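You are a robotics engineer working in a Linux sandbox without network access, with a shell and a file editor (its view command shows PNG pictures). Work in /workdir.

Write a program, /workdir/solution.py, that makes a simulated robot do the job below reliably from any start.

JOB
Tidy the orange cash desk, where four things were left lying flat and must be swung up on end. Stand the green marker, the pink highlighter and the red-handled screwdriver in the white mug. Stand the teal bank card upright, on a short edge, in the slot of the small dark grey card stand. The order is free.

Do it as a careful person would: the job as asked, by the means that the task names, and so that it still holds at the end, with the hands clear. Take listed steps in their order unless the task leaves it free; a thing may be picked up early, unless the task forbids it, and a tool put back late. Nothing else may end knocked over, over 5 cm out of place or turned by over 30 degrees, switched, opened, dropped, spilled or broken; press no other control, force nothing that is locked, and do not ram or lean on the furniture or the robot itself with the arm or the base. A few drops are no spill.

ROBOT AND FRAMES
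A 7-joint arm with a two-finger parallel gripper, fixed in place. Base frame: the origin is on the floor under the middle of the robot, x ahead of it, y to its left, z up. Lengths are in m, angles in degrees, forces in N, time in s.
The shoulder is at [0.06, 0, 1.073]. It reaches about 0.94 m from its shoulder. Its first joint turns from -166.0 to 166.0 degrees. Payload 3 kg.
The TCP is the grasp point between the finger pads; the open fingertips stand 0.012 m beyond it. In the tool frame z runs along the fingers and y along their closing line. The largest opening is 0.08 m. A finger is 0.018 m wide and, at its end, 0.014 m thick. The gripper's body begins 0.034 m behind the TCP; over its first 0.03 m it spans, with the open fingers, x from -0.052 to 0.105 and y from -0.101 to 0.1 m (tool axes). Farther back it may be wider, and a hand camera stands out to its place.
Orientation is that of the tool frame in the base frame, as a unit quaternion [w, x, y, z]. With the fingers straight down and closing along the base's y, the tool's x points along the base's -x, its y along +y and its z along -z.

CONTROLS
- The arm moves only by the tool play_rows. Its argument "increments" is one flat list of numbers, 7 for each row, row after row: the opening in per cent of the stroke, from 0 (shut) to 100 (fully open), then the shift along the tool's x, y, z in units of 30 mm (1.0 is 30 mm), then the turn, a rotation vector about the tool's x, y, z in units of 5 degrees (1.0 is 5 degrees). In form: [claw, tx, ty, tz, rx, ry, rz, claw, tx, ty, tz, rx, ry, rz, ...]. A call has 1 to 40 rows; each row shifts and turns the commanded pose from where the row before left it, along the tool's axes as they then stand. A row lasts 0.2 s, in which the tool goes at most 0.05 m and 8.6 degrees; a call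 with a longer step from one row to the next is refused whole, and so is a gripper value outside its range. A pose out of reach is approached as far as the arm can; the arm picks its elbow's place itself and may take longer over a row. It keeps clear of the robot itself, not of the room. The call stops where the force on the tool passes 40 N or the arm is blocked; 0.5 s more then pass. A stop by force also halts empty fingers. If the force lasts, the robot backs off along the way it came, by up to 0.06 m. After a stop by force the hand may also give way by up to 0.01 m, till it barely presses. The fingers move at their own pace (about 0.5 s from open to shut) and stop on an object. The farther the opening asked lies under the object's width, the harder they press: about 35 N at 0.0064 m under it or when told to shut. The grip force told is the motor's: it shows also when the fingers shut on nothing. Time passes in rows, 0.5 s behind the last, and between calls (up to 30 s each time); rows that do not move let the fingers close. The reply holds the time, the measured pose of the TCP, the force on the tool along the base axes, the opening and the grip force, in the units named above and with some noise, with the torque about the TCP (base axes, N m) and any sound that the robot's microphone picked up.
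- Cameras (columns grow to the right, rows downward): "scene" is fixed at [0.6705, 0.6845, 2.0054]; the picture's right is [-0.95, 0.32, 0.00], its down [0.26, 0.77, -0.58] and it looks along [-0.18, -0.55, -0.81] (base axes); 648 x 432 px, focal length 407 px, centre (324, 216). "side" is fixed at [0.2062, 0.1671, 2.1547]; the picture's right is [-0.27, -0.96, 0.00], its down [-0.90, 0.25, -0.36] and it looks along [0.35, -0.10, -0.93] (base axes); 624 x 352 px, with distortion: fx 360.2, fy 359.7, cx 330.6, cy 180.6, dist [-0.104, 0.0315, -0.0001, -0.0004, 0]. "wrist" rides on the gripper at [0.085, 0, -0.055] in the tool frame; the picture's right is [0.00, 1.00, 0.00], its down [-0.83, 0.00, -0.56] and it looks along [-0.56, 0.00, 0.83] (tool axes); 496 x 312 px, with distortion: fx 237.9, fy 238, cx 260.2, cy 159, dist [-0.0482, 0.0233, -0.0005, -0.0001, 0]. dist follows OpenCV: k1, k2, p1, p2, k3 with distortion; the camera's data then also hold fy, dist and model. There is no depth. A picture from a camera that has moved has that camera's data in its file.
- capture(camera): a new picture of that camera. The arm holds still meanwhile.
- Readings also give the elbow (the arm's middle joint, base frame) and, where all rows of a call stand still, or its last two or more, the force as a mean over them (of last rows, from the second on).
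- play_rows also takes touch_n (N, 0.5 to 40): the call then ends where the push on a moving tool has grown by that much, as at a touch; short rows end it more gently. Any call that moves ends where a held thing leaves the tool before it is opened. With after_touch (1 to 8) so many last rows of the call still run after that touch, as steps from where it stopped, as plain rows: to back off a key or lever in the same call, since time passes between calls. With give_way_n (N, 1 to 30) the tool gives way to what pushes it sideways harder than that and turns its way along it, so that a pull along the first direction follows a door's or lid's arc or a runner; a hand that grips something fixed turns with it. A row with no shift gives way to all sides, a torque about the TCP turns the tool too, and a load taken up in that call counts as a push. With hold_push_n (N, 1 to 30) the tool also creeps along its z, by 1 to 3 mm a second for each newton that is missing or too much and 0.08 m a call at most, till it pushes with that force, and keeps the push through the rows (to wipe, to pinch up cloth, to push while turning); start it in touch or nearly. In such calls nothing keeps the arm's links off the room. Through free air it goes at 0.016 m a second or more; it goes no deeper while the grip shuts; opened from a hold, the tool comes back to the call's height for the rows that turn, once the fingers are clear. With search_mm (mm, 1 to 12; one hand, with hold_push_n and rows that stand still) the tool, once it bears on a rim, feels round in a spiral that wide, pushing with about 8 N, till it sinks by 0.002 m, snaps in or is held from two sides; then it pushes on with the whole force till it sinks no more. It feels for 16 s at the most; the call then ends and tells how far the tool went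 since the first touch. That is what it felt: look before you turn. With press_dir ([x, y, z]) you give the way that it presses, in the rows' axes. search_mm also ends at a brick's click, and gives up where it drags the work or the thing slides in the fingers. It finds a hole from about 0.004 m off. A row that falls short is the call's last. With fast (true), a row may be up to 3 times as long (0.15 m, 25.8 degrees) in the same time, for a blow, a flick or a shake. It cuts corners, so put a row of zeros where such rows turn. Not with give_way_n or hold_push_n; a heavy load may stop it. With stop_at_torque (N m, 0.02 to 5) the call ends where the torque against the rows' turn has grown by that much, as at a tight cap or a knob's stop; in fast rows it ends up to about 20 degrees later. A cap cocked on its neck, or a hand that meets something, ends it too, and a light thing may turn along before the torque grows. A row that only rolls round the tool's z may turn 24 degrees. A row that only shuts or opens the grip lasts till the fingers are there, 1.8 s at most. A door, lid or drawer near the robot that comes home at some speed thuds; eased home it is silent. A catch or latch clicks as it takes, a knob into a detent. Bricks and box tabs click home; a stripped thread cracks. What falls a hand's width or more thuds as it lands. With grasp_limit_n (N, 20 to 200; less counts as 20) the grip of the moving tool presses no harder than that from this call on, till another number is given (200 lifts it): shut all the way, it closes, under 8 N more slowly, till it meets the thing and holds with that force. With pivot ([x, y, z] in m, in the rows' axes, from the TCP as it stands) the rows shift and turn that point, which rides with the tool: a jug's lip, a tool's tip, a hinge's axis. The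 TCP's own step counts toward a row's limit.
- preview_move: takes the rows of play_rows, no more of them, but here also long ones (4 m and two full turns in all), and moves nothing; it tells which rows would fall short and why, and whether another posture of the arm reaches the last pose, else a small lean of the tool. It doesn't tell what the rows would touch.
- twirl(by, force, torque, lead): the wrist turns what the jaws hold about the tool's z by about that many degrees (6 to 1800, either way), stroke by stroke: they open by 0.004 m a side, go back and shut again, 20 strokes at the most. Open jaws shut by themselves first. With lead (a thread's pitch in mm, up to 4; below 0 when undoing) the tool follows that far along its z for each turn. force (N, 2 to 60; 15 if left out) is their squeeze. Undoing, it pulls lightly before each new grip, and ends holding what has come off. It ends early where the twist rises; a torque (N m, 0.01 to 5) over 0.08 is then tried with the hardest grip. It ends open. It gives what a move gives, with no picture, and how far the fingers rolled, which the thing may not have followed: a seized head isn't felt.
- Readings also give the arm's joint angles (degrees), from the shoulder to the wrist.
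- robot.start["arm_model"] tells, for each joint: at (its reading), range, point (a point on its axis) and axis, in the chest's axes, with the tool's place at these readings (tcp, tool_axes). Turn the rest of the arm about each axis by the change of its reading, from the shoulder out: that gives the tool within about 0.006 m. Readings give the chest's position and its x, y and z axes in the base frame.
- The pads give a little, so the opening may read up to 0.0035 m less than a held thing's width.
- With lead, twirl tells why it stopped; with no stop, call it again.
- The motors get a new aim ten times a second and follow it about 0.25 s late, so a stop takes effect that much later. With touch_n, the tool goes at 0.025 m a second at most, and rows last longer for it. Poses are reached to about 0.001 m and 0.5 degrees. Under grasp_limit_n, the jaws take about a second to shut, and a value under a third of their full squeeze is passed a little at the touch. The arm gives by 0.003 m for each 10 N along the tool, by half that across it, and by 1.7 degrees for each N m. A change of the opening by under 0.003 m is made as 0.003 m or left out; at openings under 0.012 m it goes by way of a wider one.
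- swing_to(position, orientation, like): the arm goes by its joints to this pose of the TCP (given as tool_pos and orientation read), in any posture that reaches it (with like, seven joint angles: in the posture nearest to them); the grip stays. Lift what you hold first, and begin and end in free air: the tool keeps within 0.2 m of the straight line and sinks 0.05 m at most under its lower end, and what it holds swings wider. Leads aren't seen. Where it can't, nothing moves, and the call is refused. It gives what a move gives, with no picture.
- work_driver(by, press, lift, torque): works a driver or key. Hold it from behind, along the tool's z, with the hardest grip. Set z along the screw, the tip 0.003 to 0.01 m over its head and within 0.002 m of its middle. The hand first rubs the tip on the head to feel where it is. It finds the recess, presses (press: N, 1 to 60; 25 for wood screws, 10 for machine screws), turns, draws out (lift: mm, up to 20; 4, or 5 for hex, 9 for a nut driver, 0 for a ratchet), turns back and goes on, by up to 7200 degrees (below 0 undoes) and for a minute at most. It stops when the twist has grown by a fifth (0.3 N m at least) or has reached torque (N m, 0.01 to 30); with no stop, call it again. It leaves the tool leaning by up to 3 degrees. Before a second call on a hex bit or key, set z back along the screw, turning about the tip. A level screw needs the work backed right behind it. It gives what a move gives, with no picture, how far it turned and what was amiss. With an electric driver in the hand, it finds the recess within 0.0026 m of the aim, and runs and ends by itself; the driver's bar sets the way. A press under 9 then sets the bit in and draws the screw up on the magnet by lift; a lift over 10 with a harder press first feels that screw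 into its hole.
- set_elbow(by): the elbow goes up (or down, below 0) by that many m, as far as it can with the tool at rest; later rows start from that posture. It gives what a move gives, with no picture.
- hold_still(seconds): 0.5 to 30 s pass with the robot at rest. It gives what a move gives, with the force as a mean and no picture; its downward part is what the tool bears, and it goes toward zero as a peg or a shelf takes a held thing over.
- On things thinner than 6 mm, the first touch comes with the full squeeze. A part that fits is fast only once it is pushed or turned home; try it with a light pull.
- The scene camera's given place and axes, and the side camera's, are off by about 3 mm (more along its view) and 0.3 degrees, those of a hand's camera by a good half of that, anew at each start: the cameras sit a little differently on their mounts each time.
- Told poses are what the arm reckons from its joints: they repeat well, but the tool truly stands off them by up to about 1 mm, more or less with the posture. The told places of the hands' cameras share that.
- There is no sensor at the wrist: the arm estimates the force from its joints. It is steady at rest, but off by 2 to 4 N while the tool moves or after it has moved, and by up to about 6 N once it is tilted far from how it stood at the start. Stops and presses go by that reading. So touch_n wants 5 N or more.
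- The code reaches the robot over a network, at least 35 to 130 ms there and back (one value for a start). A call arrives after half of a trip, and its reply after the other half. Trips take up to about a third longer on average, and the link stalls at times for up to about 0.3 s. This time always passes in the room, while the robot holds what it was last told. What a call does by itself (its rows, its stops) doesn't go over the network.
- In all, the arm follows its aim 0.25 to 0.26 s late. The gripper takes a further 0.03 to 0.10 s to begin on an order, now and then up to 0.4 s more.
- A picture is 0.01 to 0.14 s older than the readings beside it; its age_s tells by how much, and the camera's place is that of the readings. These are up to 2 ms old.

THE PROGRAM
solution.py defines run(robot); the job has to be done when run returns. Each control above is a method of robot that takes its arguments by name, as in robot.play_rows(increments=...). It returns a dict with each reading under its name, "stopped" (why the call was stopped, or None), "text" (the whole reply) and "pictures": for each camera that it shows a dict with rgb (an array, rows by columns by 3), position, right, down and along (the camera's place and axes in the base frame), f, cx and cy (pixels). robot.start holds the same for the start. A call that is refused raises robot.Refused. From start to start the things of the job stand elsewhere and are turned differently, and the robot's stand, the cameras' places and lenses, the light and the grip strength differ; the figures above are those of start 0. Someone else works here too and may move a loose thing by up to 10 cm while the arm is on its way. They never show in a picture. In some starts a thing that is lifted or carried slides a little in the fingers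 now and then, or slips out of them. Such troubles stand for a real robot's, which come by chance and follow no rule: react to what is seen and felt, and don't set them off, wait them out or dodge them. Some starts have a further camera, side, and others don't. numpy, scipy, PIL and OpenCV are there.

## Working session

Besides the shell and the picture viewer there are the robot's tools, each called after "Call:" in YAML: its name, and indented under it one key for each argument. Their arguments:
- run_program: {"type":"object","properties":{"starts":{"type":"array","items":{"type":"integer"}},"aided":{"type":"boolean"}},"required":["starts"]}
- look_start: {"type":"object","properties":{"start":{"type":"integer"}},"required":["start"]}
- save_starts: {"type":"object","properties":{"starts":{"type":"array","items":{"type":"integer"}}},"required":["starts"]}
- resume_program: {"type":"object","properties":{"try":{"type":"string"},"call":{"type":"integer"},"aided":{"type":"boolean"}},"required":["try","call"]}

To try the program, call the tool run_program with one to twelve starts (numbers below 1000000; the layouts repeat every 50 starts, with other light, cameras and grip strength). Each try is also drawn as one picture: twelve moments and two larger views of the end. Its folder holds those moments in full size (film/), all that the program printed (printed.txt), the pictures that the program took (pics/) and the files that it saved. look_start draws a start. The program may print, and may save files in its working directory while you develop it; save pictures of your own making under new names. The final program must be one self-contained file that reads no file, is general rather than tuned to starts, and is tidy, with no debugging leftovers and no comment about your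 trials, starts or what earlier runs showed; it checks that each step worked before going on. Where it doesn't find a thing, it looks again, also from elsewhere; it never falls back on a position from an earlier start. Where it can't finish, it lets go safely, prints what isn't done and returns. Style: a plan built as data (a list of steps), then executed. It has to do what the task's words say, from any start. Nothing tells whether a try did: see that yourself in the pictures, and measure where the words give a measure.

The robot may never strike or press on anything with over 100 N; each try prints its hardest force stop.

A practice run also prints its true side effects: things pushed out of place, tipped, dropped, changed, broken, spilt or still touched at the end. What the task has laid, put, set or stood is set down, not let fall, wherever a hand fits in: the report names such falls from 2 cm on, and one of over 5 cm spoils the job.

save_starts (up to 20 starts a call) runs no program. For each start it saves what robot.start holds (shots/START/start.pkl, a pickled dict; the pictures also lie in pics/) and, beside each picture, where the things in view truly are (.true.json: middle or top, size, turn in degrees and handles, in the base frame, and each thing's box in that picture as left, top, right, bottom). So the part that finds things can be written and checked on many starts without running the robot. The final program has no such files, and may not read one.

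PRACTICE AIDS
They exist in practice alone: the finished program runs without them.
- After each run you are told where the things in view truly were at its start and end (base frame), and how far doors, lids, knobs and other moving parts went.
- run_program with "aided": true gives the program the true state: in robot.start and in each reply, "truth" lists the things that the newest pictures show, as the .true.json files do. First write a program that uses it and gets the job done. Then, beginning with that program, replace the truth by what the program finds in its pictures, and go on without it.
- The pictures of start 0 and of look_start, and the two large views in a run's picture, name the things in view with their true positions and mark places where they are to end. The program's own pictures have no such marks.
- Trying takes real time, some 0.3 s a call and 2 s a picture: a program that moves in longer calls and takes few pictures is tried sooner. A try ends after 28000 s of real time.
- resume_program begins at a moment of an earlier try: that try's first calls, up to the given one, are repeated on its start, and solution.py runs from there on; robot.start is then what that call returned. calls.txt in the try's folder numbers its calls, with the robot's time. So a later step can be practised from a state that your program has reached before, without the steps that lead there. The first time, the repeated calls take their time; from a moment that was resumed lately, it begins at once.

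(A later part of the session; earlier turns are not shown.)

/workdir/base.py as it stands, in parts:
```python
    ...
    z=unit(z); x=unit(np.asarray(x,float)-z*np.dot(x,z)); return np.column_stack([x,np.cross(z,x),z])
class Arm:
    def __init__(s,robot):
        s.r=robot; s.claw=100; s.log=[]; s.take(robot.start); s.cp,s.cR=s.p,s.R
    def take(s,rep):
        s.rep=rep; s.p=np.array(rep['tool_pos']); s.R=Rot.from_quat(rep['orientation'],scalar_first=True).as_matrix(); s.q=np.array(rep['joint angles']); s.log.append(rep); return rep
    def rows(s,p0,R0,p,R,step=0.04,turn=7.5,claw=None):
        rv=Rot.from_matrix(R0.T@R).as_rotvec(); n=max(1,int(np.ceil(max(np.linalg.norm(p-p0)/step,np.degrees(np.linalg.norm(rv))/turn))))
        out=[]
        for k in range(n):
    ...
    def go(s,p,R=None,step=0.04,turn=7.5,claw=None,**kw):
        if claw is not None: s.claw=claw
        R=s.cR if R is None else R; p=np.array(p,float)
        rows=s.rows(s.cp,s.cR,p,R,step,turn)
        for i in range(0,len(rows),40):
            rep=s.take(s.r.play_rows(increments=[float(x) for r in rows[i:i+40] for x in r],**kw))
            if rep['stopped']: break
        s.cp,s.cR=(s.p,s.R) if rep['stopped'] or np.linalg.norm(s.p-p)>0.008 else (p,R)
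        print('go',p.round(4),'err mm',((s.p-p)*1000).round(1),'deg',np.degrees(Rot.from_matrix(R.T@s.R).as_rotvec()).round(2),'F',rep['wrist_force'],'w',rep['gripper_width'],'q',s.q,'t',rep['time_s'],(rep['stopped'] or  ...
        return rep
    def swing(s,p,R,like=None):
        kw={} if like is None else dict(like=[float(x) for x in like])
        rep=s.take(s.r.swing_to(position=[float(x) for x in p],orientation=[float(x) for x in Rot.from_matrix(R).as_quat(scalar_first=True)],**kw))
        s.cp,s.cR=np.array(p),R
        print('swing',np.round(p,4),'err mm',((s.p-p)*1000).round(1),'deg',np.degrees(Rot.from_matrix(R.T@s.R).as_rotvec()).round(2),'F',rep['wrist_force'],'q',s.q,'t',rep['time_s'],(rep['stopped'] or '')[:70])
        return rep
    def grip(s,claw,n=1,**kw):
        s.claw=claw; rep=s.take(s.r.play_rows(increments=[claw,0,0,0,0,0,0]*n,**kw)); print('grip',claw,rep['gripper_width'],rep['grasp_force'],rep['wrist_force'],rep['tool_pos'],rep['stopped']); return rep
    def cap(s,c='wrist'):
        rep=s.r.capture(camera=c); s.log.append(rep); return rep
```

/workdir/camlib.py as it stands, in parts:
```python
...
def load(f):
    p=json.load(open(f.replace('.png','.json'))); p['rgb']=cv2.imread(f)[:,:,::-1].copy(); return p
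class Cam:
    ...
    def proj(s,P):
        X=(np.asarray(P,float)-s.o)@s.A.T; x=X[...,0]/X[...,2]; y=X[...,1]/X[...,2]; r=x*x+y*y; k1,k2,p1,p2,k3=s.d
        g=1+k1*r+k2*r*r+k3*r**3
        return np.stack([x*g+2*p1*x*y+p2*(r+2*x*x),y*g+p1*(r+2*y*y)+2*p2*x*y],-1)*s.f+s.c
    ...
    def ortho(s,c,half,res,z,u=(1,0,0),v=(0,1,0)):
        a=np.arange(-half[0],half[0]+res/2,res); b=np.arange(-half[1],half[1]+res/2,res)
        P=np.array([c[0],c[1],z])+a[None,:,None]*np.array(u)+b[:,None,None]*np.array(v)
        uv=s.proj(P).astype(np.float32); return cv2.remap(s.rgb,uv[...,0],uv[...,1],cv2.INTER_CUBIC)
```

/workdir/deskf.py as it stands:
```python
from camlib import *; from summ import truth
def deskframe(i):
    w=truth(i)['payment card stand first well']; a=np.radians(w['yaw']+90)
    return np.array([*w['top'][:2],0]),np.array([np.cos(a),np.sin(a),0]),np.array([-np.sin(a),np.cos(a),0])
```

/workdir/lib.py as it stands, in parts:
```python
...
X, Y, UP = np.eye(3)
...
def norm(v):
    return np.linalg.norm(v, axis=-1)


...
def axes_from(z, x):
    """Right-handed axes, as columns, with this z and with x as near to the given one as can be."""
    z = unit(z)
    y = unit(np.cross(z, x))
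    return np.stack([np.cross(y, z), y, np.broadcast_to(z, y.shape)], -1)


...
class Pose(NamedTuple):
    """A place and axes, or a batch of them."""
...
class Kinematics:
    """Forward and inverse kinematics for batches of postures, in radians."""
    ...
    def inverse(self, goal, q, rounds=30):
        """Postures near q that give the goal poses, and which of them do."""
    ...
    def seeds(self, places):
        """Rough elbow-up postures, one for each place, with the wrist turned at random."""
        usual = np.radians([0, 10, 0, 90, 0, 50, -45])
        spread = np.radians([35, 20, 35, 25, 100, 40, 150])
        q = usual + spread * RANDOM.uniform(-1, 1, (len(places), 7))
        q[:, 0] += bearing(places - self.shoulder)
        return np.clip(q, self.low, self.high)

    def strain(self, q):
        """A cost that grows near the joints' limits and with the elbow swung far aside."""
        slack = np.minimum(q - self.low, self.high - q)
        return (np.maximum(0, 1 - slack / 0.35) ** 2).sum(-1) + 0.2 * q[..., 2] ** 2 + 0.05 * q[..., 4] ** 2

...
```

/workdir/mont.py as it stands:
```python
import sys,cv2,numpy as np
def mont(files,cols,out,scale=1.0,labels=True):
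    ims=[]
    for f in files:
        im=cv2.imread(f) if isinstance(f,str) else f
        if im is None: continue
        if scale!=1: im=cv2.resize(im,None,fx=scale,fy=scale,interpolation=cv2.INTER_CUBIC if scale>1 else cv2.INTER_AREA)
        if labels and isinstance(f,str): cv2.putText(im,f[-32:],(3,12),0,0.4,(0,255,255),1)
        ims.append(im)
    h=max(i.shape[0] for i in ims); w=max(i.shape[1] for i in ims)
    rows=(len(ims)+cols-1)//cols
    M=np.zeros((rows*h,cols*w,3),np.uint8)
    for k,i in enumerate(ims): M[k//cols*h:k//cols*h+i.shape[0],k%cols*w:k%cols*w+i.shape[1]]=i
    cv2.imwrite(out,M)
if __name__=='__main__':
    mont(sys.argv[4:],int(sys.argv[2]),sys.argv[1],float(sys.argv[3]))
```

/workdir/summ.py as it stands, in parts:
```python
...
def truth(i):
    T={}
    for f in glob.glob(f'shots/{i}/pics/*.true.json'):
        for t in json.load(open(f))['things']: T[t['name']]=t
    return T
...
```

```bash
cd /workdir && d=$(ls -d runs/* | tail -1); grep -B5 -A3 'stopped' $d/printed.txt | cut -c1-230
```

```text
swing [0.418 0.385 1.21 ] err mm [ 0.4 -0.2 -0.4] deg [0.11 0.46 0.34] F [-0.5, -0.4, -1.7] q [ 44.1  -6.4   2.7 105.5   0.5  81.2  47. ] t 48.8 
go [0.418 0.385 1.14 ] err mm [-0.5  0.2 -0.4] deg [0.11 0.34 0.  ] F [1.5, 0.5, 0.0] w 0.0135 q [ 43.7  -6.1   3.3 115.3   0.5  71.   46.8] t 50.0 
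TRUTH close [0.406, 0.385, 1.11] -90.0 0 far x 0.449 near in tool mm [54.3 -0.1 29.9]
go [0.418 0.385 1.13 ] err mm [-0.7 -0.3  0.2] deg [0.11 0.23 0.  ] F [1.6, 0.3, 0.6] w 0.0135 q [ 43.6  -5.9   3.4 116.5   0.5  69.6  46.8] t 50.9 
go [0.418  0.385  1.1205] err mm [-0.1  0.1  3.1] deg [-0.11  0.    0.  ] F [0.9, -1.1, 6.7] w 0.0135 q [ 43.5  -5.8   3.4 117.5   0.4  68.2  46.8] t 52.5 
go [0.407  0.385  1.1205] err mm [10.7  0.3  3.2] deg [0.   0.11 0.  ] F [1.5, 0.2, -0.7] w 0.0135 q [ 43.5  -5.7   3.5 117.3   0.5  68.5  46.8] t 53.4 stopped in row 2: the force on the tool passed its limit at 40 N (the 
TRUTH force [1.5, 0.2, -0.7]
go [0.4177 0.3853 1.1337] err mm [-0.2 -0.3  0.9] deg [0.   0.11 0.  ] F [0.7, -0.5, -3.3] w 0.0135 q [ 43.4  -6.1   3.5 116.1   0.5  70.   46.8] t 54.8 
TRUTH dragged [0.406, 0.385, 1.11] -90.0 0 far x 0.449 near in tool mm [54.5  0.  24.7]
--
swing [0.42  0.386 1.21 ] err mm [ 0.1  0.3 -0.7] deg [-0.11  0.11  0.23] F [1.0, -0.8, -2.1] q [ 47.4  -6.2  -0.4 105.3   0.1  80.9  47.1] t 90.4 
go [0.42  0.386 1.14 ] err mm [ 0.   0.2 -0.3] deg [-0.11  0.11  0.  ] F [1.1, -0.5, -0.2] w 0.0135 q [ 46.8  -5.8   0.1 115.1   0.1  70.7  46.9] t 91.4 
TRUTH close [0.408, 0.386, 1.11] -90.0 0 far x 0.451 near in tool mm [54.9 -0.3 29.8]
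go [0.42  0.386 1.13 ] err mm [-0.1  0.2 -0.3] deg [0.   0.11 0.  ] F [0.7, -0.7, -0.2] w 0.0135 q [ 46.8  -5.6   0.2 116.3   0.1  69.3  46.9] t 92.4 
go [0.42   0.386  1.1205] err mm [-0.1  0.4  3.2] deg [-0.11 -0.11  0.  ] F [-0.1, -2.3, 5.8] w 0.0137 q [ 46.7  -5.4   0.3 117.1   0.1  68.2  46.9] t 94.0 
go [0.407  0.385  1.1205] err mm [11.9  1.4  3. ] deg [0.   0.11 0.  ] F [1.2, -1.4, 0.5] w 0.0135 q [ 46.7  -5.4   0.4 117.1   0.1  68.4  47. ] t 94.9 stopped in row 2: the force on the tool passed its limit at 40 N (the 
TRUTH force [1.2, -1.4, 0.5]
go [0.4189 0.3864 1.1335] err mm [ 0.5  0.2 -0.1] deg [-0.11  0.11  0.  ] F [1.0, -1.1, -1.8] w 0.0135 q [ 46.6  -5.7   0.4 115.9   0.1  69.8  47. ] t 96.3 
TRUTH dragged [0.408, 0.386, 1.11] -90.0 0 far x 0.451 near in tool mm [54.4 -0.6 23.5]
```

```bash
cd /workdir && sed -i "s/^        print('go',/        s.verbose and print('go',/; s/^        print('swing',/        s.verbose and print('swing',/; s/; print('grip',/; s.verbose and print('grip',/; s/^class Arm:/class Arm:\n    verbose=False/" base.py && cat > e5.py <<'E'
def run(robot):
    import sys; sys.stdout=open('out.txt','w',buffering=1)
    np.set_printoptions(suppress=True,linewidth=200)
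    A=Arm(robot); K=Kinematics(robot.start)
    def tr(rep,n='bank card'):
        for t in rep['truth']:
            if t['name']==n: return t
    def swing(P):
        q,ok=K.inverse(P,K.seeds(np.tile(P.p,(100,1))),50); q=q[ok]; c=K.strain(q)+0.03*((q-np.radians(A.q))**2).sum(1); A.swing(P.p,P.R,np.degrees(q[c.argmin()]))
    c=np.array(tr(robot.start)['centre']); u=X; v=Y; c0=c.copy()
    D=axes_from(-UP,-u)
    A.grip(17); swing(Pose(c+0.012*u+0.1*UP,D)); A.go(c+0.012*u+0.03*UP,D); c=np.array(tr(A.cap('side'))['centre'])
    for tilt in (0,20,-15):
      t=np.radians(tilt); D=axes_from(-UP*np.cos(t)+u*np.sin(t),-u); h=0.012*np.cos(t)+0.009*abs(np.sin(t))
      p=c+0.012*u; A.go(p+0.03*UP,D); A.go(p+(h+0.005)*UP); A.go(p+(h-0.005)*UP,step=0.001,touch_n=5); z=A.p[2]; print('tilt',tilt,'touch',z); A.go(A.cp+0.005*UP)
      for depth,step in ((0.001,0.002),(0.001,0.006),(0.002,0.002),(0.003,0.002),(0.003,0.006)):
        out=[]
        for goal in (c0+[0.02,0.03,0],c0-0.03*u,c0-0.04*u):
            p=c+0.012*u; g=goal+0.012*u
            A.go([*p[:2],z+0.003]); f0=np.array(A.rep['wrist_force']); A.go([*p[:2],z-depth],step=0.001); f1=np.array(A.rep['wrist_force'])
            r=A.go([*g[:2],z-depth],step=step); f=np.array(r['wrist_force']); A.go(A.cp+0.008*UP,step=0.003); c1=np.array(tr(A.rep)['centre']); T=tr(A.cap()); c=np.array(T['centre'])
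            out.append(f"Fz {f1[2]-f0[2]:.1f} F {(f-f0).round(1)} miss {((c-goal)[:2]*1000).round()} yaw {T['yaw']} {'STOP' if r['stopped'] else ''}{'' if norm(c1-c)<.002 else '*'}")
        print(depth,step,' | '.join(out))
E
cat base.py lib.py e5.py > solution.py
```

```text
(no output)
```

Call:
run_program:
  starts: [16]
  aided: true

```text
start 16: the program ran to its end; ended at 364 s after 241 calls; force stops 0; side effects: none; picture: runs/008_start16/film.png
truly, at the start (base frame, m): marker pen middle [0.513, 0.277, 1.119], turned 110.0 degrees; mug middle [0.805, 0.392, 1.157], turned -41.0 degrees; highlighter middle [0.814, 0.204, 1.118], turned -104.0 degrees; cross screwdriver middle [0.609, 0.145, 1.117], turned -90.0 degrees; bank card middle [0.437, 0.385, 1.11], turned -90.0 degrees; payment card stand first well top [0.5, -0.105, 1.122], turned -90.0 degrees; card terminal clear key middle [0.447, 0.071, 1.153], slid to -0.0 (shut 0.0, open 0.003); card terminal seven key middle [0.473, 0.071, 1.153], slid to -0.0 (shut 0.0, open 0.003); card terminal zero key middle [0.447, 0.045, 1.153], slid to -0.0 (shut 0.0, open 0.003)
truly, at the end (base frame, m): marker pen middle [0.513, 0.277, 1.119], turned 110.0 degrees; mug middle [0.805, 0.392, 1.157], turned -41.0 degrees; highlighter middle [0.814, 0.204, 1.118], turned -104.0 degrees; cross screwdriver middle [0.609, 0.145, 1.117], turned -90.0 degrees; bank card middle [0.441, 0.407, 1.11], turned -91.0 degrees; payment card stand first well top [0.5, -0.105, 1.122], turned -90.0 degrees; card terminal clear key middle [0.447, 0.071, 1.153], slid to -0.0 (shut 0.0, open 0.003); card terminal seven key middle [0.473, 0.071, 1.153], slid to -0.0 (shut 0.0, open 0.003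); camera box middle [0.271, 0.503, 0.865], turned 1.0 degrees; card terminal four key middle [0.499, 0.071, 1.153], slid to -0.0 (shut 0.0, open 0.003); card terminal one key middle [0.525, 0.071, 1.153], slid to -0.0 (shut 0.0, open 0.003); card terminal zero key middle [0.447, 0.045, 1.153], slid to -0.0 (shut 0.0, open 0.003); card terminal eight key middle [0.473, 0.045, 1.153], slid to -0.0 (shut 0.0, open 0.003); card terminal five key middle [0.499, 0.045, 1.153], slid to -0.0 (shut 0.0, open 0.003); card terminal two key middle [0.525, 0.045, 1.153], slid to -0.0 (shut 0.0, open 0.003); card terminal middle [0.53, 0.045, 1.141], turned -90.0 degrees
truly, parts that move: card terminal clear key slides from 0 (shut) to 3 (open) mm: -0 at the start, -0 to -0 on the way, -0 at the end; card terminal seven key slides from 0 (shut) to 3 (open) mm: -0 at the start, -0 to -0 on the way, -0 at the end; card terminal zero key slides from 0 (shut) to 3 (open) mm: -0 at the start, -0 to -0 on the way, -0 at the end; card terminal four key slides from 0 (shut) to 3 (open) mm: -0 at the start, -0 to -0 on the way, -0 at the end; card terminal one key slides from 0 (shut) to 3 (open) mm: -0 at the start, -0 to -0 on the way, -0 at the end; card terminal eight key slides from 0 (shut) to 3 (open) mm: -0 at the start, -0 to -0 on the way, -0 at the end; card terminal five key slides from 0 (shut) to 3 (open) mm: -0 at the start, -0 to -0 on the way, -0 at the end; card terminal two key slides from 0 (shut) to 3 (open) mm: -0 at the start, -0 to -0 on the way, -0 at the end
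```

```bash
cd /workdir && d=$(ls -d runs/* | tail -1); cat $d/out.txt
```

```text
tilt 0 touch 1.1237
0.001 0.002 Fz 3.4 F [-0.7 -1.   3.1] miss [-2. -5.] yaw -90.0  | Fz 2.7 F [2.  0.2 1.6] miss [4. 1.] yaw -90.0  | Fz 3.3 F [ 2.2 -0.9  2.7] miss [0. 1.] yaw -90.0 
0.001 0.006 Fz 0.8 F [-1.  -0.5  1.7] miss [-14.  -8.] yaw -90.0  | Fz 3.1 F [ 0.2 -0.9  4.3] miss [2. 3.] yaw -90.0  | Fz 1.0 F [2.6 0.6 1.1] miss [2. 0.] yaw -90.0 
0.002 0.002 Fz 4.4 F [-1.2 -1.7  1.1] miss [ 0. -0.] yaw -91.0  | Fz 4.3 F [3.1 2.3 5.2] miss [-0.  1.] yaw -91.0  | Fz 2.7 F [1.6 1.3 2.1] miss [ 1. -1.] yaw -91.0 
0.003 0.002 Fz 4.8 F [-2.2 -2.7  3.3] miss [-1. -1.] yaw -91.0  | Fz 4.7 F [1.4 0.2 5.3] miss [-0.  1.] yaw -91.0  | Fz 4.3 F [ 2.9 -0.5  4. ] miss [0. 0.] yaw -91.0 
0.003 0.006 Fz 4.5 F [-2.5 -1.6  4.2] miss [-5. -3.] yaw -91.0  | Fz 5.4 F [0.9 0.4 4. ] miss [-0.  0.] yaw -91.0  | Fz 5.1 F [ 3.2 -2.5  4.2] miss [1. 0.] yaw -91.0 
tilt 20 touch 1.1259
0.001 0.002 Fz 2.6 F [-1.8  0.   3.4] miss [-1. -0.] yaw -91.0  | Fz 2.7 F [ 2.1 -0.6  1.8] miss [-0.  2.] yaw -91.0  | Fz 2.6 F [1.4 1.2 1.3] miss [1. 0.] yaw -91.0 
0.001 0.006 Fz 0.8 F [ 1.4 -0.6  0.2] miss [-45. -22.] yaw -91.0  | Fz 1.4 F [-0.6  0.3  2.8] miss [2. 6.] yaw -91.0  | Fz 1.1 F [ 1.4  2.2 -0.5] miss [11.  5.] yaw -91.0 
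0.002 0.002 Fz 2.9 F [-1.3  0.   2.6] miss [-3. -1.] yaw -91.0  | Fz 3.2 F [1.5 0.4 2.4] miss [1. 3.] yaw -91.0  | Fz 0.8 F [1.2 1.8 2.3] miss [3. 1.] yaw -91.0 
0.003 0.002 Fz 3.5 F [0.1 0.5 0.8] miss [-3. -3.] yaw -91.0  | Fz 2.8 F [0.6 0.3 1.1] miss [42. 25.] yaw -91.0  | Fz 0.6 F [ 2.4  1.5 -1.1] miss [49. 24.] yaw -91.0 
0.003 0.006 Fz 0.7 F [-0.9 -1.  -0.1] miss [-10.  -6.] yaw -91.0  | Fz 0.7 F [-1.1  2.2 -0.9] miss [40. 24.] yaw -91.0  | Fz 1.1 F [ 0.3  1.7 -0.3] miss [49. 24.] yaw -91.0 
tilt -15 touch 1.1254
0.001 0.002 Fz 2.9 F [-1.2 -0.3  1.5] miss [ 0. -1.] yaw -91.0  | Fz 3.2 F [ 1.3  1.9 -1.2] miss [11.  8.] yaw -91.0  | Fz 0.6 F [ 3.9  0.7 -0.1] miss [20.  7.] yaw -91.0 
0.001 0.006 Fz 1.5 F [-1.1 -1.8  0.4] miss [-40. -23.] yaw -91.0  | Fz 1.4 F [ 1.2  1.1 -0.2] miss [10.  7.] yaw -91.0  | Fz 1.2 F [3.5 2.2 0.7] miss [20.  7.] yaw -91.0 
0.002 0.002 Fz 2.7 F [ 0.2 -2.1  2.4] miss [-2. -0.] yaw -91.0  | Fz 3.3 F [2.1 2.  2.2] miss [4. 3.] yaw -91.0  | Fz 3.3 F [2.4 0.4 2.6] miss [3. 1.] yaw -91.0 
0.003 0.002 Fz 3.4 F [-2.1 -1.2  0.5] miss [-12.  -6.] yaw -91.0  | Fz 1.3 F [ 1.9  0.3 -0.7] miss [35. 23.] yaw -91.0  | Fz 1.8 F [ 3.1  0.2 -0.6] miss [44. 22.] yaw -91.0 
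0.003 0.006 Fz 0.7 F [-1.2 -0.3  0. ] miss [-16.  -8.] yaw -91.0  | Fz 1.6 F [0.3 0.4 0. ] miss [34. 22.] yaw -91.0  | Fz 2.0 F [1.4 0.3 1.2] miss [44. 22.] yaw -91.0 
```

```bash
cd /workdir && python3 - <<'E'
s=open('e5.py').read()
s=s.replace("for tilt in (0,20,-15):","for tilt in (20,):").replace("((0.001,0.002),(0.001,0.006),(0.002,0.002),(0.003,0.002),(0.003,0.006))","((0.003,0.002),)")
s=s.replace("A=Arm(robot);","A=Arm(robot); A.verbose=True;")
s+="""
    for r in A.log:
        for l in r['text'].split('\\n'):
            if l.split(':')[0] not in ('time_s','tool_pos','orientation','wrist_force','moment','gripper_width','grasp_force','joint angles','elbow','chest position','chest axes',"joints allow a turn about the tool's z of",'taken'): print(r.get('time_s'),l)
    D=axes_from(-UP,-u); A.go(A.cp+0.01*UP,D)
    for n,step in ((4,0.003),(4,0.006),(6,0.003)):
        for goal in (c0+[0.02,0.03,0],c0-0.03*u):
            p=c+0.012*u; g=goal+0.012*u
            A.go([*p[:2],1.13]); A.cp=A.p.copy(); A.go([*p[:2],1.124]); r=A.grip(17,4,hold_push_n=n); print(r['text'].split('\\n')[-1]); r=A.go([*g[:2],1.124],step=step,hold_push_n=n); print(r['text'].split('\\n')[-1])
            A.go(A.cp+0.008*UP,step=0.003); c=np.array(tr(A.cap())['centre']); print('HOLD',n,step,c-goal)
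"""
open('e6.py','w').write(s)
E
cat base.py lib.py e6.py > solution.py
```

```text
(no output)
```

Call:
run_program:
  starts: [16]
  aided: true

```text
start 16: the program ran to its end; ended at 85 s after 60 calls; force stops 0; side effects: none; picture: runs/009_start16/film.png
truly, at the start (base frame, m): marker pen middle [0.513, 0.277, 1.119], turned 110.0 degrees; mug middle [0.805, 0.392, 1.157], turned -41.0 degrees; highlighter middle [0.814, 0.204, 1.118], turned -104.0 degrees; cross screwdriver middle [0.609, 0.145, 1.117], turned -90.0 degrees; bank card middle [0.437, 0.385, 1.11], turned -90.0 degrees; payment card stand first well top [0.5, -0.105, 1.122], turned -90.0 degrees; card terminal clear key middle [0.447, 0.071, 1.153], slid to -0.0 (shut 0.0, open 0.003); card terminal seven key middle [0.473, 0.071, 1.153], slid to -0.0 (shut 0.0, open 0.003); card terminal zero key middle [0.447, 0.045, 1.153], slid to -0.0 (shut 0.0, open 0.003)
truly, at the end (base frame, m): marker pen middle [0.513, 0.277, 1.119], turned 110.0 degrees; mug middle [0.805, 0.392, 1.157], turned -41.0 degrees; highlighter middle [0.814, 0.204, 1.118], turned -104.0 degrees; cross screwdriver middle [0.609, 0.145, 1.117], turned -90.0 degrees; bank card middle [0.407, 0.386, 1.11], turned -90.0 degrees; payment card stand first well top [0.5, -0.105, 1.122], turned -90.0 degrees; card terminal clear key middle [0.447, 0.071, 1.153], slid to -0.0 (shut 0.0, open 0.003); card terminal seven key middle [0.473, 0.071, 1.153], slid to -0.0 (shut 0.0, open 0.003); camera box middle [0.271, 0.503, 0.865], turned 1.0 degrees; card terminal four key middle [0.499, 0.071, 1.153], slid to -0.0 (shut 0.0, open 0.003); card terminal one key middle [0.525, 0.071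, 1.153], slid to -0.0 (shut 0.0, open 0.003); card terminal zero key middle [0.447, 0.045, 1.153], slid to -0.0 (shut 0.0, open 0.003); card terminal eight key middle [0.473, 0.045, 1.153], slid to -0.0 (shut 0.0, open 0.003); card terminal five key middle [0.499, 0.045, 1.153], slid to -0.0 (shut 0.0, open 0.003); card terminal two key middle [0.525, 0.045, 1.153], slid to -0.0 (shut 0.0, open 0.003); card terminal middle [0.53, 0.045, 1.141], turned -90.0 degrees
truly, parts that move: card terminal clear key slides from 0 (shut) to 3 (open) mm: -0 at the start, -0 to -0 on the way, -0 at the end; card terminal seven key slides from 0 (shut) to 3 (open) mm: -0 at the start, -0 to -0 on the way, -0 at the end; card terminal zero key slides from 0 (shut) to 3 (open) mm: -0 at the start, -0 to -0 on the way, -0 at the end; card terminal four key slides from 0 (shut) to 3 (open) mm: -0 at the start, -0 to -0 on the way, -0 at the end; card terminal one key slides from 0 (shut) to 3 (open) mm: -0 at the start, -0 to -0 on the way, -0 at the end; card terminal eight key slides from 0 (shut) to 3 (open) mm: -0 at the start, -0 to -0 on the way, -0 at the end; card terminal five key slides from 0 (shut) to 3 (open) mm: -0 at the start, -0 to -0 on the way, -0 at the end; card terminal two key slides from 0 (shut) to 3 (open) mm: -0 at the start, -0 to -0 on the way, -0 at the end
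```

```bash
cd /workdir && d=$(ls -d runs/* | tail -1); cat $d/out.txt | sed -e 's/ q \[.*\] t / t /; s/deg \[[^]]*\]//; s/w 0.01[0-9]*//' | cut -c1-200
```

```text
grip 17 0.0135 0.1 [0.0, 0.0, 0.0] [0.2459, 0.3287, 1.4274] None
swing [0.449 0.385 1.21 ] err mm [ 0.2 -0.1 -0.4]  F [1.3, 1.1, -0.9] t 2.8 
go [0.449 0.385 1.14 ] err mm [-0.4 -0.6 -0. ]  F [1.0, -0.2, -0.2]  t 3.8 
go [0.449 0.385 1.14 ] err mm [0.3 0.1 0.4]  F [0.0, -1.5, 0.2]  t 5.2 
go [0.449  0.385  1.1294] err mm [0.2 0.1 0.5]  F [0.6, -1.1, 0.2]  t 6.0 
go [0.449  0.385  1.1194] err mm [0.3 0.4 6.7]  F [0.5, -0.6, 0.6]  t 8.3 stopped in row 8: the force on the tool changed by as much as was aske
tilt 20 touch 1.1261
go [0.4493 0.3854 1.1311] err mm [-0.3 -0.2 -0.4]  F [0.3, -0.4, -2.7]  t 9.1 
go [0.449  0.385  1.1291] err mm [-0.3 -0.6 -0.3]  F [0.6, 0.8, -1.2]  t 9.9 
go [0.449  0.385  1.1231] err mm [-0.2 -0.6  2.7]  F [1.0, -0.3, 5.7]  t 11.7 
go [0.469  0.415  1.1231] err mm [-0.2 -0.3  2.7]  F [-1.5, -1.5, 5.4]  t 16.1 
go [0.469  0.415  1.1311] err mm [ 0.1  0.1 -0.2]  F [0.8, -0.5, -1.2]  t 17.3 
go [0.47   0.416  1.1291] err mm [ 0.2 -0.3 -0.6]  F [1.0, 0.1, 0.0]  t 18.3 
go [0.47   0.416  1.1231] err mm [0.2 0.1 2.7]  F [0.3, 0.3, 5.8]  t 20.1 
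go [0.419  0.385  1.1231] err mm [1.7 1.3 2.7]  F [4.3, 1.0, 4.3]  t 26.7 
go [0.419  0.385  1.1311] err mm [-0.   0.8 -0.1]  F [1.5, -0.2, -1.9]  t 27.9 
go [0.419  0.386  1.1291] err mm [-0.1  1.1 -0.2]  F [1.5, -0.7, -0.2]  t 28.8 
go [0.419  0.386  1.1231] err mm [0.  1.2 2.6]  F [0.7, -0.9, 5.0]  t 30.6 
go [0.409  0.385  1.1231] err mm [0.5 0.5 2.6]  F [3.5, -0.1, 3.9]  t 32.5 
go [0.409  0.385  1.1311] err mm [0.3 0.5 0.6]  F [1.0, 0.0, -2.5]  t 33.7 
0.003 0.002 Fz 6.9 F [-2.1 -2.3  6.6] miss [1. 1.] yaw -90.0  | Fz 5.8 F [3.3 0.9 4.3] miss [-0.  1.] yaw -90.0  | Fz 5.2 F [2.  0.6 4.1] miss [ 1. -1.] yaw -90.0 
1.0 mean force: [0.0, 0.01, 0.0]
8.3 stopped in row 8: the force on the tool changed by as much as was asked; the commanded pose now lies on the row's line, as far along as the tool got
go [0.409  0.385  1.1411] err mm [-0.2  0.1 -0.1]  F [1.4, 0.8, -1.6]  t 35.0 
go [0.41  0.384 1.13 ] err mm [ 0.2  0.7 -0.1]  F [1.2, 0.8, 0.7]  t 35.8 
go [0.41  0.384 1.124] err mm [-0.1 -0.2  0.6]  F [1.8, 0.6, -0.2]  t 36.6 
grip 17 0.0135 0.1 [1.3, 0.0, 4.8] [0.4097, 0.3839, 1.1236] None
chest axes: [[1.0, 0.0, 0.0001], [0.0, 1.0, 0.0001], [-0.0001, -0.0001, 1.0]]
go [0.469 0.415 1.124] err mm [ 0.2 -0.7 -0.2]  F [-1.1, -1.7, 4.4]  t 43.2 
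chest axes: [[1.0, 0.0, 0.0001], [0.0, 1.0, 0.0001], [-0.0001, -0.0001, 1.0]]
go [0.469 0.415 1.132] err mm [ 0.8 -1.4 -2.7]  F [1.7, 0.9, -2.0]  t 44.5 
HOLD 4 0.003 [ 0.    -0.001  0.   ]
go [0.469 0.414 1.13 ] err mm [ 0.8 -0.4 -2.5]  F [1.7, 1.0, -1.2]  t 45.4 
go [0.469 0.414 1.124] err mm [ 0.4 -0.9 -0.3]  F [1.7, 0.8, -0.4]  t 46.2 
grip 17 0.0135 0.1 [1.6, 0.1, 4.3] [0.4689, 0.4135, 1.1235] None
chest axes: [[1.0, 0.0, 0.0001], [0.0, 1.0, 0.0001], [-0.0001, -0.0001, 1.0]]
go [0.419 0.385 1.124] err mm [-0.   0.2 -0.3]  F [4.0, 0.5, 3.2]  t 52.2 
chest axes: [[1.0, 0.0, 0.0], [0.0, 1.0, 0.0], [0.0, 0.0, 1.0]]
go [0.419 0.385 1.132] err mm [-0.5  0.4 -2.5]  F [1.3, 0.3, -1.8]  t 53.4 
HOLD 4 0.003 [0.001 0.003 0.   ]
go [0.42  0.388 1.13 ] err mm [-0.3  0.4 -2.8]  F [1.1, -1.5, -0.9]  t 54.3 
go [0.42  0.388 1.124] err mm [ 0.7 -0.1  0.5]  F [1.2, -0.5, -0.4]  t 55.2 
grip 17 0.0135 0.0 [0.6, -1.3, 3.5] [0.4205, 0.3879, 1.1235] None
chest axes: [[1.0, 0.0, 0.0001], [0.0, 1.0, 0.0001], [-0.0001, -0.0001, 1.0]]
go [0.469 0.415 1.124] err mm [-0.2  0.2 -0.4]  F [-1.5, -1.8, 5.1]  t 59.2 
chest axes: [[1.0, 0.0, 0.0001], [0.0, 1.0, 0.0001], [-0.0001, -0.0001, 1.0]]
go [0.469 0.415 1.132] err mm [-0.2 -0.3 -3. ]  F [1.0, -0.8, -2.9]  t 60.4 
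HOLD 4 0.006 [-0.004 -0.003  0.   ]
go [0.465 0.412 1.13 ] err mm [ 0.3  0.  -2.3]  F [1.5, 0.3, -1.3]  t 61.3 
go [0.465 0.412 1.124] err mm [ 0.2  0.  -0.3]  F [0.7, 0.5, 1.7]  t 62.1 
grip 17 0.0135 0.1 [0.7, 0.3, 4.6] [0.4652, 0.4119, 1.1236] None
chest axes: [[1.0, 0.0, 0.0001], [0.0, 1.0, 0.0001], [-0.0001, -0.0001, 1.0]]
go [0.419 0.385 1.124] err mm [ 0.9  0.  -0.3]  F [4.1, 1.3, 5.3]  t 65.9 
chest axes: [[1.0, 0.0, 0.0], [0.0, 1.0, 0.0001], [0.0, -0.0001, 1.0]]
go [0.419 0.385 1.132] err mm [ 0.1  0.1 -2.8]  F [1.7, 1.0, -3.0]  t 67.1 
HOLD 4 0.006 [0.005 0.005 0.   ]
go [0.424 0.39  1.13 ] err mm [ 0.  -0.2 -3. ]  F [1.2, -0.6, -0.7]  t 68.1 
go [0.424 0.39  1.124] err mm [ 0.1 -0.3  0.5]  F [0.6, -0.5, -0.6]  t 68.9 
grip 17 0.0135 0.1 [0.5, -0.7, 5.4] [0.4241, 0.3898, 1.1234] None
chest axes: [[1.0, 0.0, 0.0001], [0.0, 1.0, 0.0001], [-0.0001, -0.0001, 1.0]]
go [0.469 0.415 1.124] err mm [-0.3  1.  -0.6]  F [-3.0, -1.3, 6.6]  t 74.5 
chest axes: [[1.0, 0.0, 0.0002], [0.0, 1.0, 0.0001], [-0.0002, -0.0001, 1.0]]
go [0.469 0.415 1.132] err mm [-0.1 -0.  -4.2]  F [0.2, 0.1, -1.9]  t 75.8 
HOLD 6 0.003 [0.    0.001 0.   ]
go [0.469 0.416 1.13 ] err mm [-0.1  0.9 -5. ]  F [1.1, 0.3, -1.0]  t 76.8 
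go [0.469 0.416 1.124] err mm [ 0.2 -0.7  0.2]  F [1.0, 1.6, -0.5]  t 77.6 
grip 17 0.0135 0.0 [0.0, 0.6, 6.4] [0.4692, 0.4154, 1.1238] None
chest axes: [[1.0, 0.0, 0.0001], [0.0, 1.0, 0.0001], [-0.0001, -0.0001, 1.0]]
go [0.419 0.385 1.124] err mm [ 1.1  1.2 -0.4]  F [4.1, 2.8, 6.4]  t 83.6 
chest axes: [[1.0, 0.0, 0.0], [0.0, 1.0, 0.0], [0.0, 0.0, 1.0]]
go [0.419 0.385 1.132] err mm [-0.   0.3 -4.5]  F [1.4, 0.7, -1.6]  t 84.8 
HOLD 6 0.003 [-0.     0.001  0.   ]
```

```bash
cd /workdir && cat > t_col.py <<'E'
from deskf import *; import pickle
S={}
for i in range(40):
    T=truth(i); o,u,v=deskframe(i)
    def ax(n): a=np.radians(T[n]['yaw']); return np.array(T[n]['centre']),np.array([np.cos(a),np.sin(a),0])
    P={}
    c,d=ax('marker pen'); P['green']=[c+d*s for s in (0.03,0.04,0.05,0.058)]; P['white']=[c+d*s for s in (-0.05,-0.04,0.0,0.01)]
    c,d=ax('highlighter'); P['pink']=[c+d*s for s in (-0.04,0,0.03,0.04,0.05)]
    c=np.array(T['cross screwdriver']['centre']); P['red']=[c+u*s for s in (-0.05,-0.03,-0.01,0.005)]
    c=np.array(T['bank card']['centre']); P['teal']=[c+u*a+v*b for a,b in((0.005,0),(0.01,0.018),(0.01,-0.018),(0.03,0.018),(0.03,-0.018))]
    P['stand']=[o+u*a+v*b+[0,0,1.122] for a in (-0.017,0.017) for b in (-0.03,0,0.03)]
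    P['desk']=[o+u*a+v*b+[0,0,1.11] for a,b in ((-0.08,0),(0.1,0),(0.18,0),(0.4,0.15),(0.43,0.3),(-0.08,0.7),(0.2,0.8))]
    for cam in ('scene','side','wrist'):
        C=Cam(load(f'shots/{i}/pics/000_{cam}.png'))
        for k,p in P.items():
            for x,y in C.proj(np.array(p)).round().astype(int):
                if 0<=x<C.rgb.shape[1] and 0<=y<(C.rgb.shape[0] if cam!='wrist' else 220): S.setdefault(k,[]).append(C.rgb[y,x])
im=np.full((800,1600,3),255,np.uint8)
col=dict(green=(0,160,0),white=(150,150,150),pink=(255,0,255),red=(0,0,220),teal=(200,160,0),stand=(0,0,0),desk=(0,140,255))
for k,s in S.items():
    s=np.array(s,float); l=np.log(s+12); a=l[:,0]-l[:,1]; b=l[:,2]-l[:,1]
    print(k,len(s),np.percentile(s,[10,50,90],axis=0).round().tolist(),np.percentile(a,[10,50,90]).round(2),np.percentile(b,[10,50,90]).round(2))
    for x,y,g in zip(a,b,s.max(1)):
        cv2.circle(im,(int(400+x*250),int(250-y*250)),1,col[k],-1); cv2.circle(im,(int(1200+x*250),int(790-g*3)),1,col[k],-1)
for t in np.arange(-1.5,1.6,0.5): cv2.line(im,(int(400+t*250),0),(int(400+t*250),800),(220,220,220)); cv2.line(im,(0,int(250-t*250)),(800,int(250-t*250)),(220,220,220))
cv2.imwrite('v/a.png',cv2.resize(im,None,fx=0.8,fy=0.8,interpolation=cv2.INTER_AREA))
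from mont import mont
ims=[]
for n,c,a,z in ((9,(0.459,0.206),174,1.119),(12,(0.609,0.095),0,1.117),(31,(0.73,0.042),160,1.118)):
    C=Cam(load(f'runs/003_start0/pics/{n:03d}_wrist.png')); a=np.radians(a)
    im=C.ortho(c,(0.08,0.015),0.000125,z,u=(np.cos(a),np.sin(a),0),v=(np.sin(a),-np.cos(a),0))[:,:,::-1].copy()
    for x in range(0,1281,80): cv2.line(im,(x,0),(x,10),(255,255,255)); cv2.putText(im,str(x//8-80),(x-8,22),0,0.4,(255,255,255))
    ims.append(im)
mont(ims,1,'v/b.png')
E
python3 t_col.py
```

```text
green 458 [[43.0, 76.0, 47.0], [61.0, 106.0, 77.0], [90.0, 145.0, 115.0]] [-0.57 -0.47 -0.35] [-0.41 -0.28 -0.19]
white 455 [[166.0, 172.0, 176.0], [195.0, 200.0, 206.0], [222.0, 230.0, 234.0]] [-0.08 -0.03  0.02] [-0.    0.03  0.05]
pink 494 [[155.0, 107.0, 128.0], [180.0, 138.0, 162.0], [211.0, 166.0, 193.0]] [0.18 0.26 0.35] [0.1  0.16 0.21]
red 451 [[113.0, 39.0, 36.0], [140.0, 56.0, 54.0], [169.0, 72.0, 73.0]] [0.69 0.81 0.96] [-0.18  0.    0.07]
teal 537 [[35.0, 106.0, 100.0], [47.0, 128.0, 124.0], [107.0, 164.0, 171.0]] [-1.03 -0.85 -0.33] [-0.07 -0.02  0.04]
stand 676 [[43.0, 48.0, 55.0], [65.0, 74.0, 85.0], [94.0, 99.0, 114.0]] [-0.18 -0.12  0.06] [0.03 0.13 0.17]
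desk 602 [[166.0, 101.0, 29.0], [188.0, 123.0, 46.0], [214.0, 155.0, 111.0]] [0.22 0.4  0.49] [-1.12 -0.84 -0.25]
```

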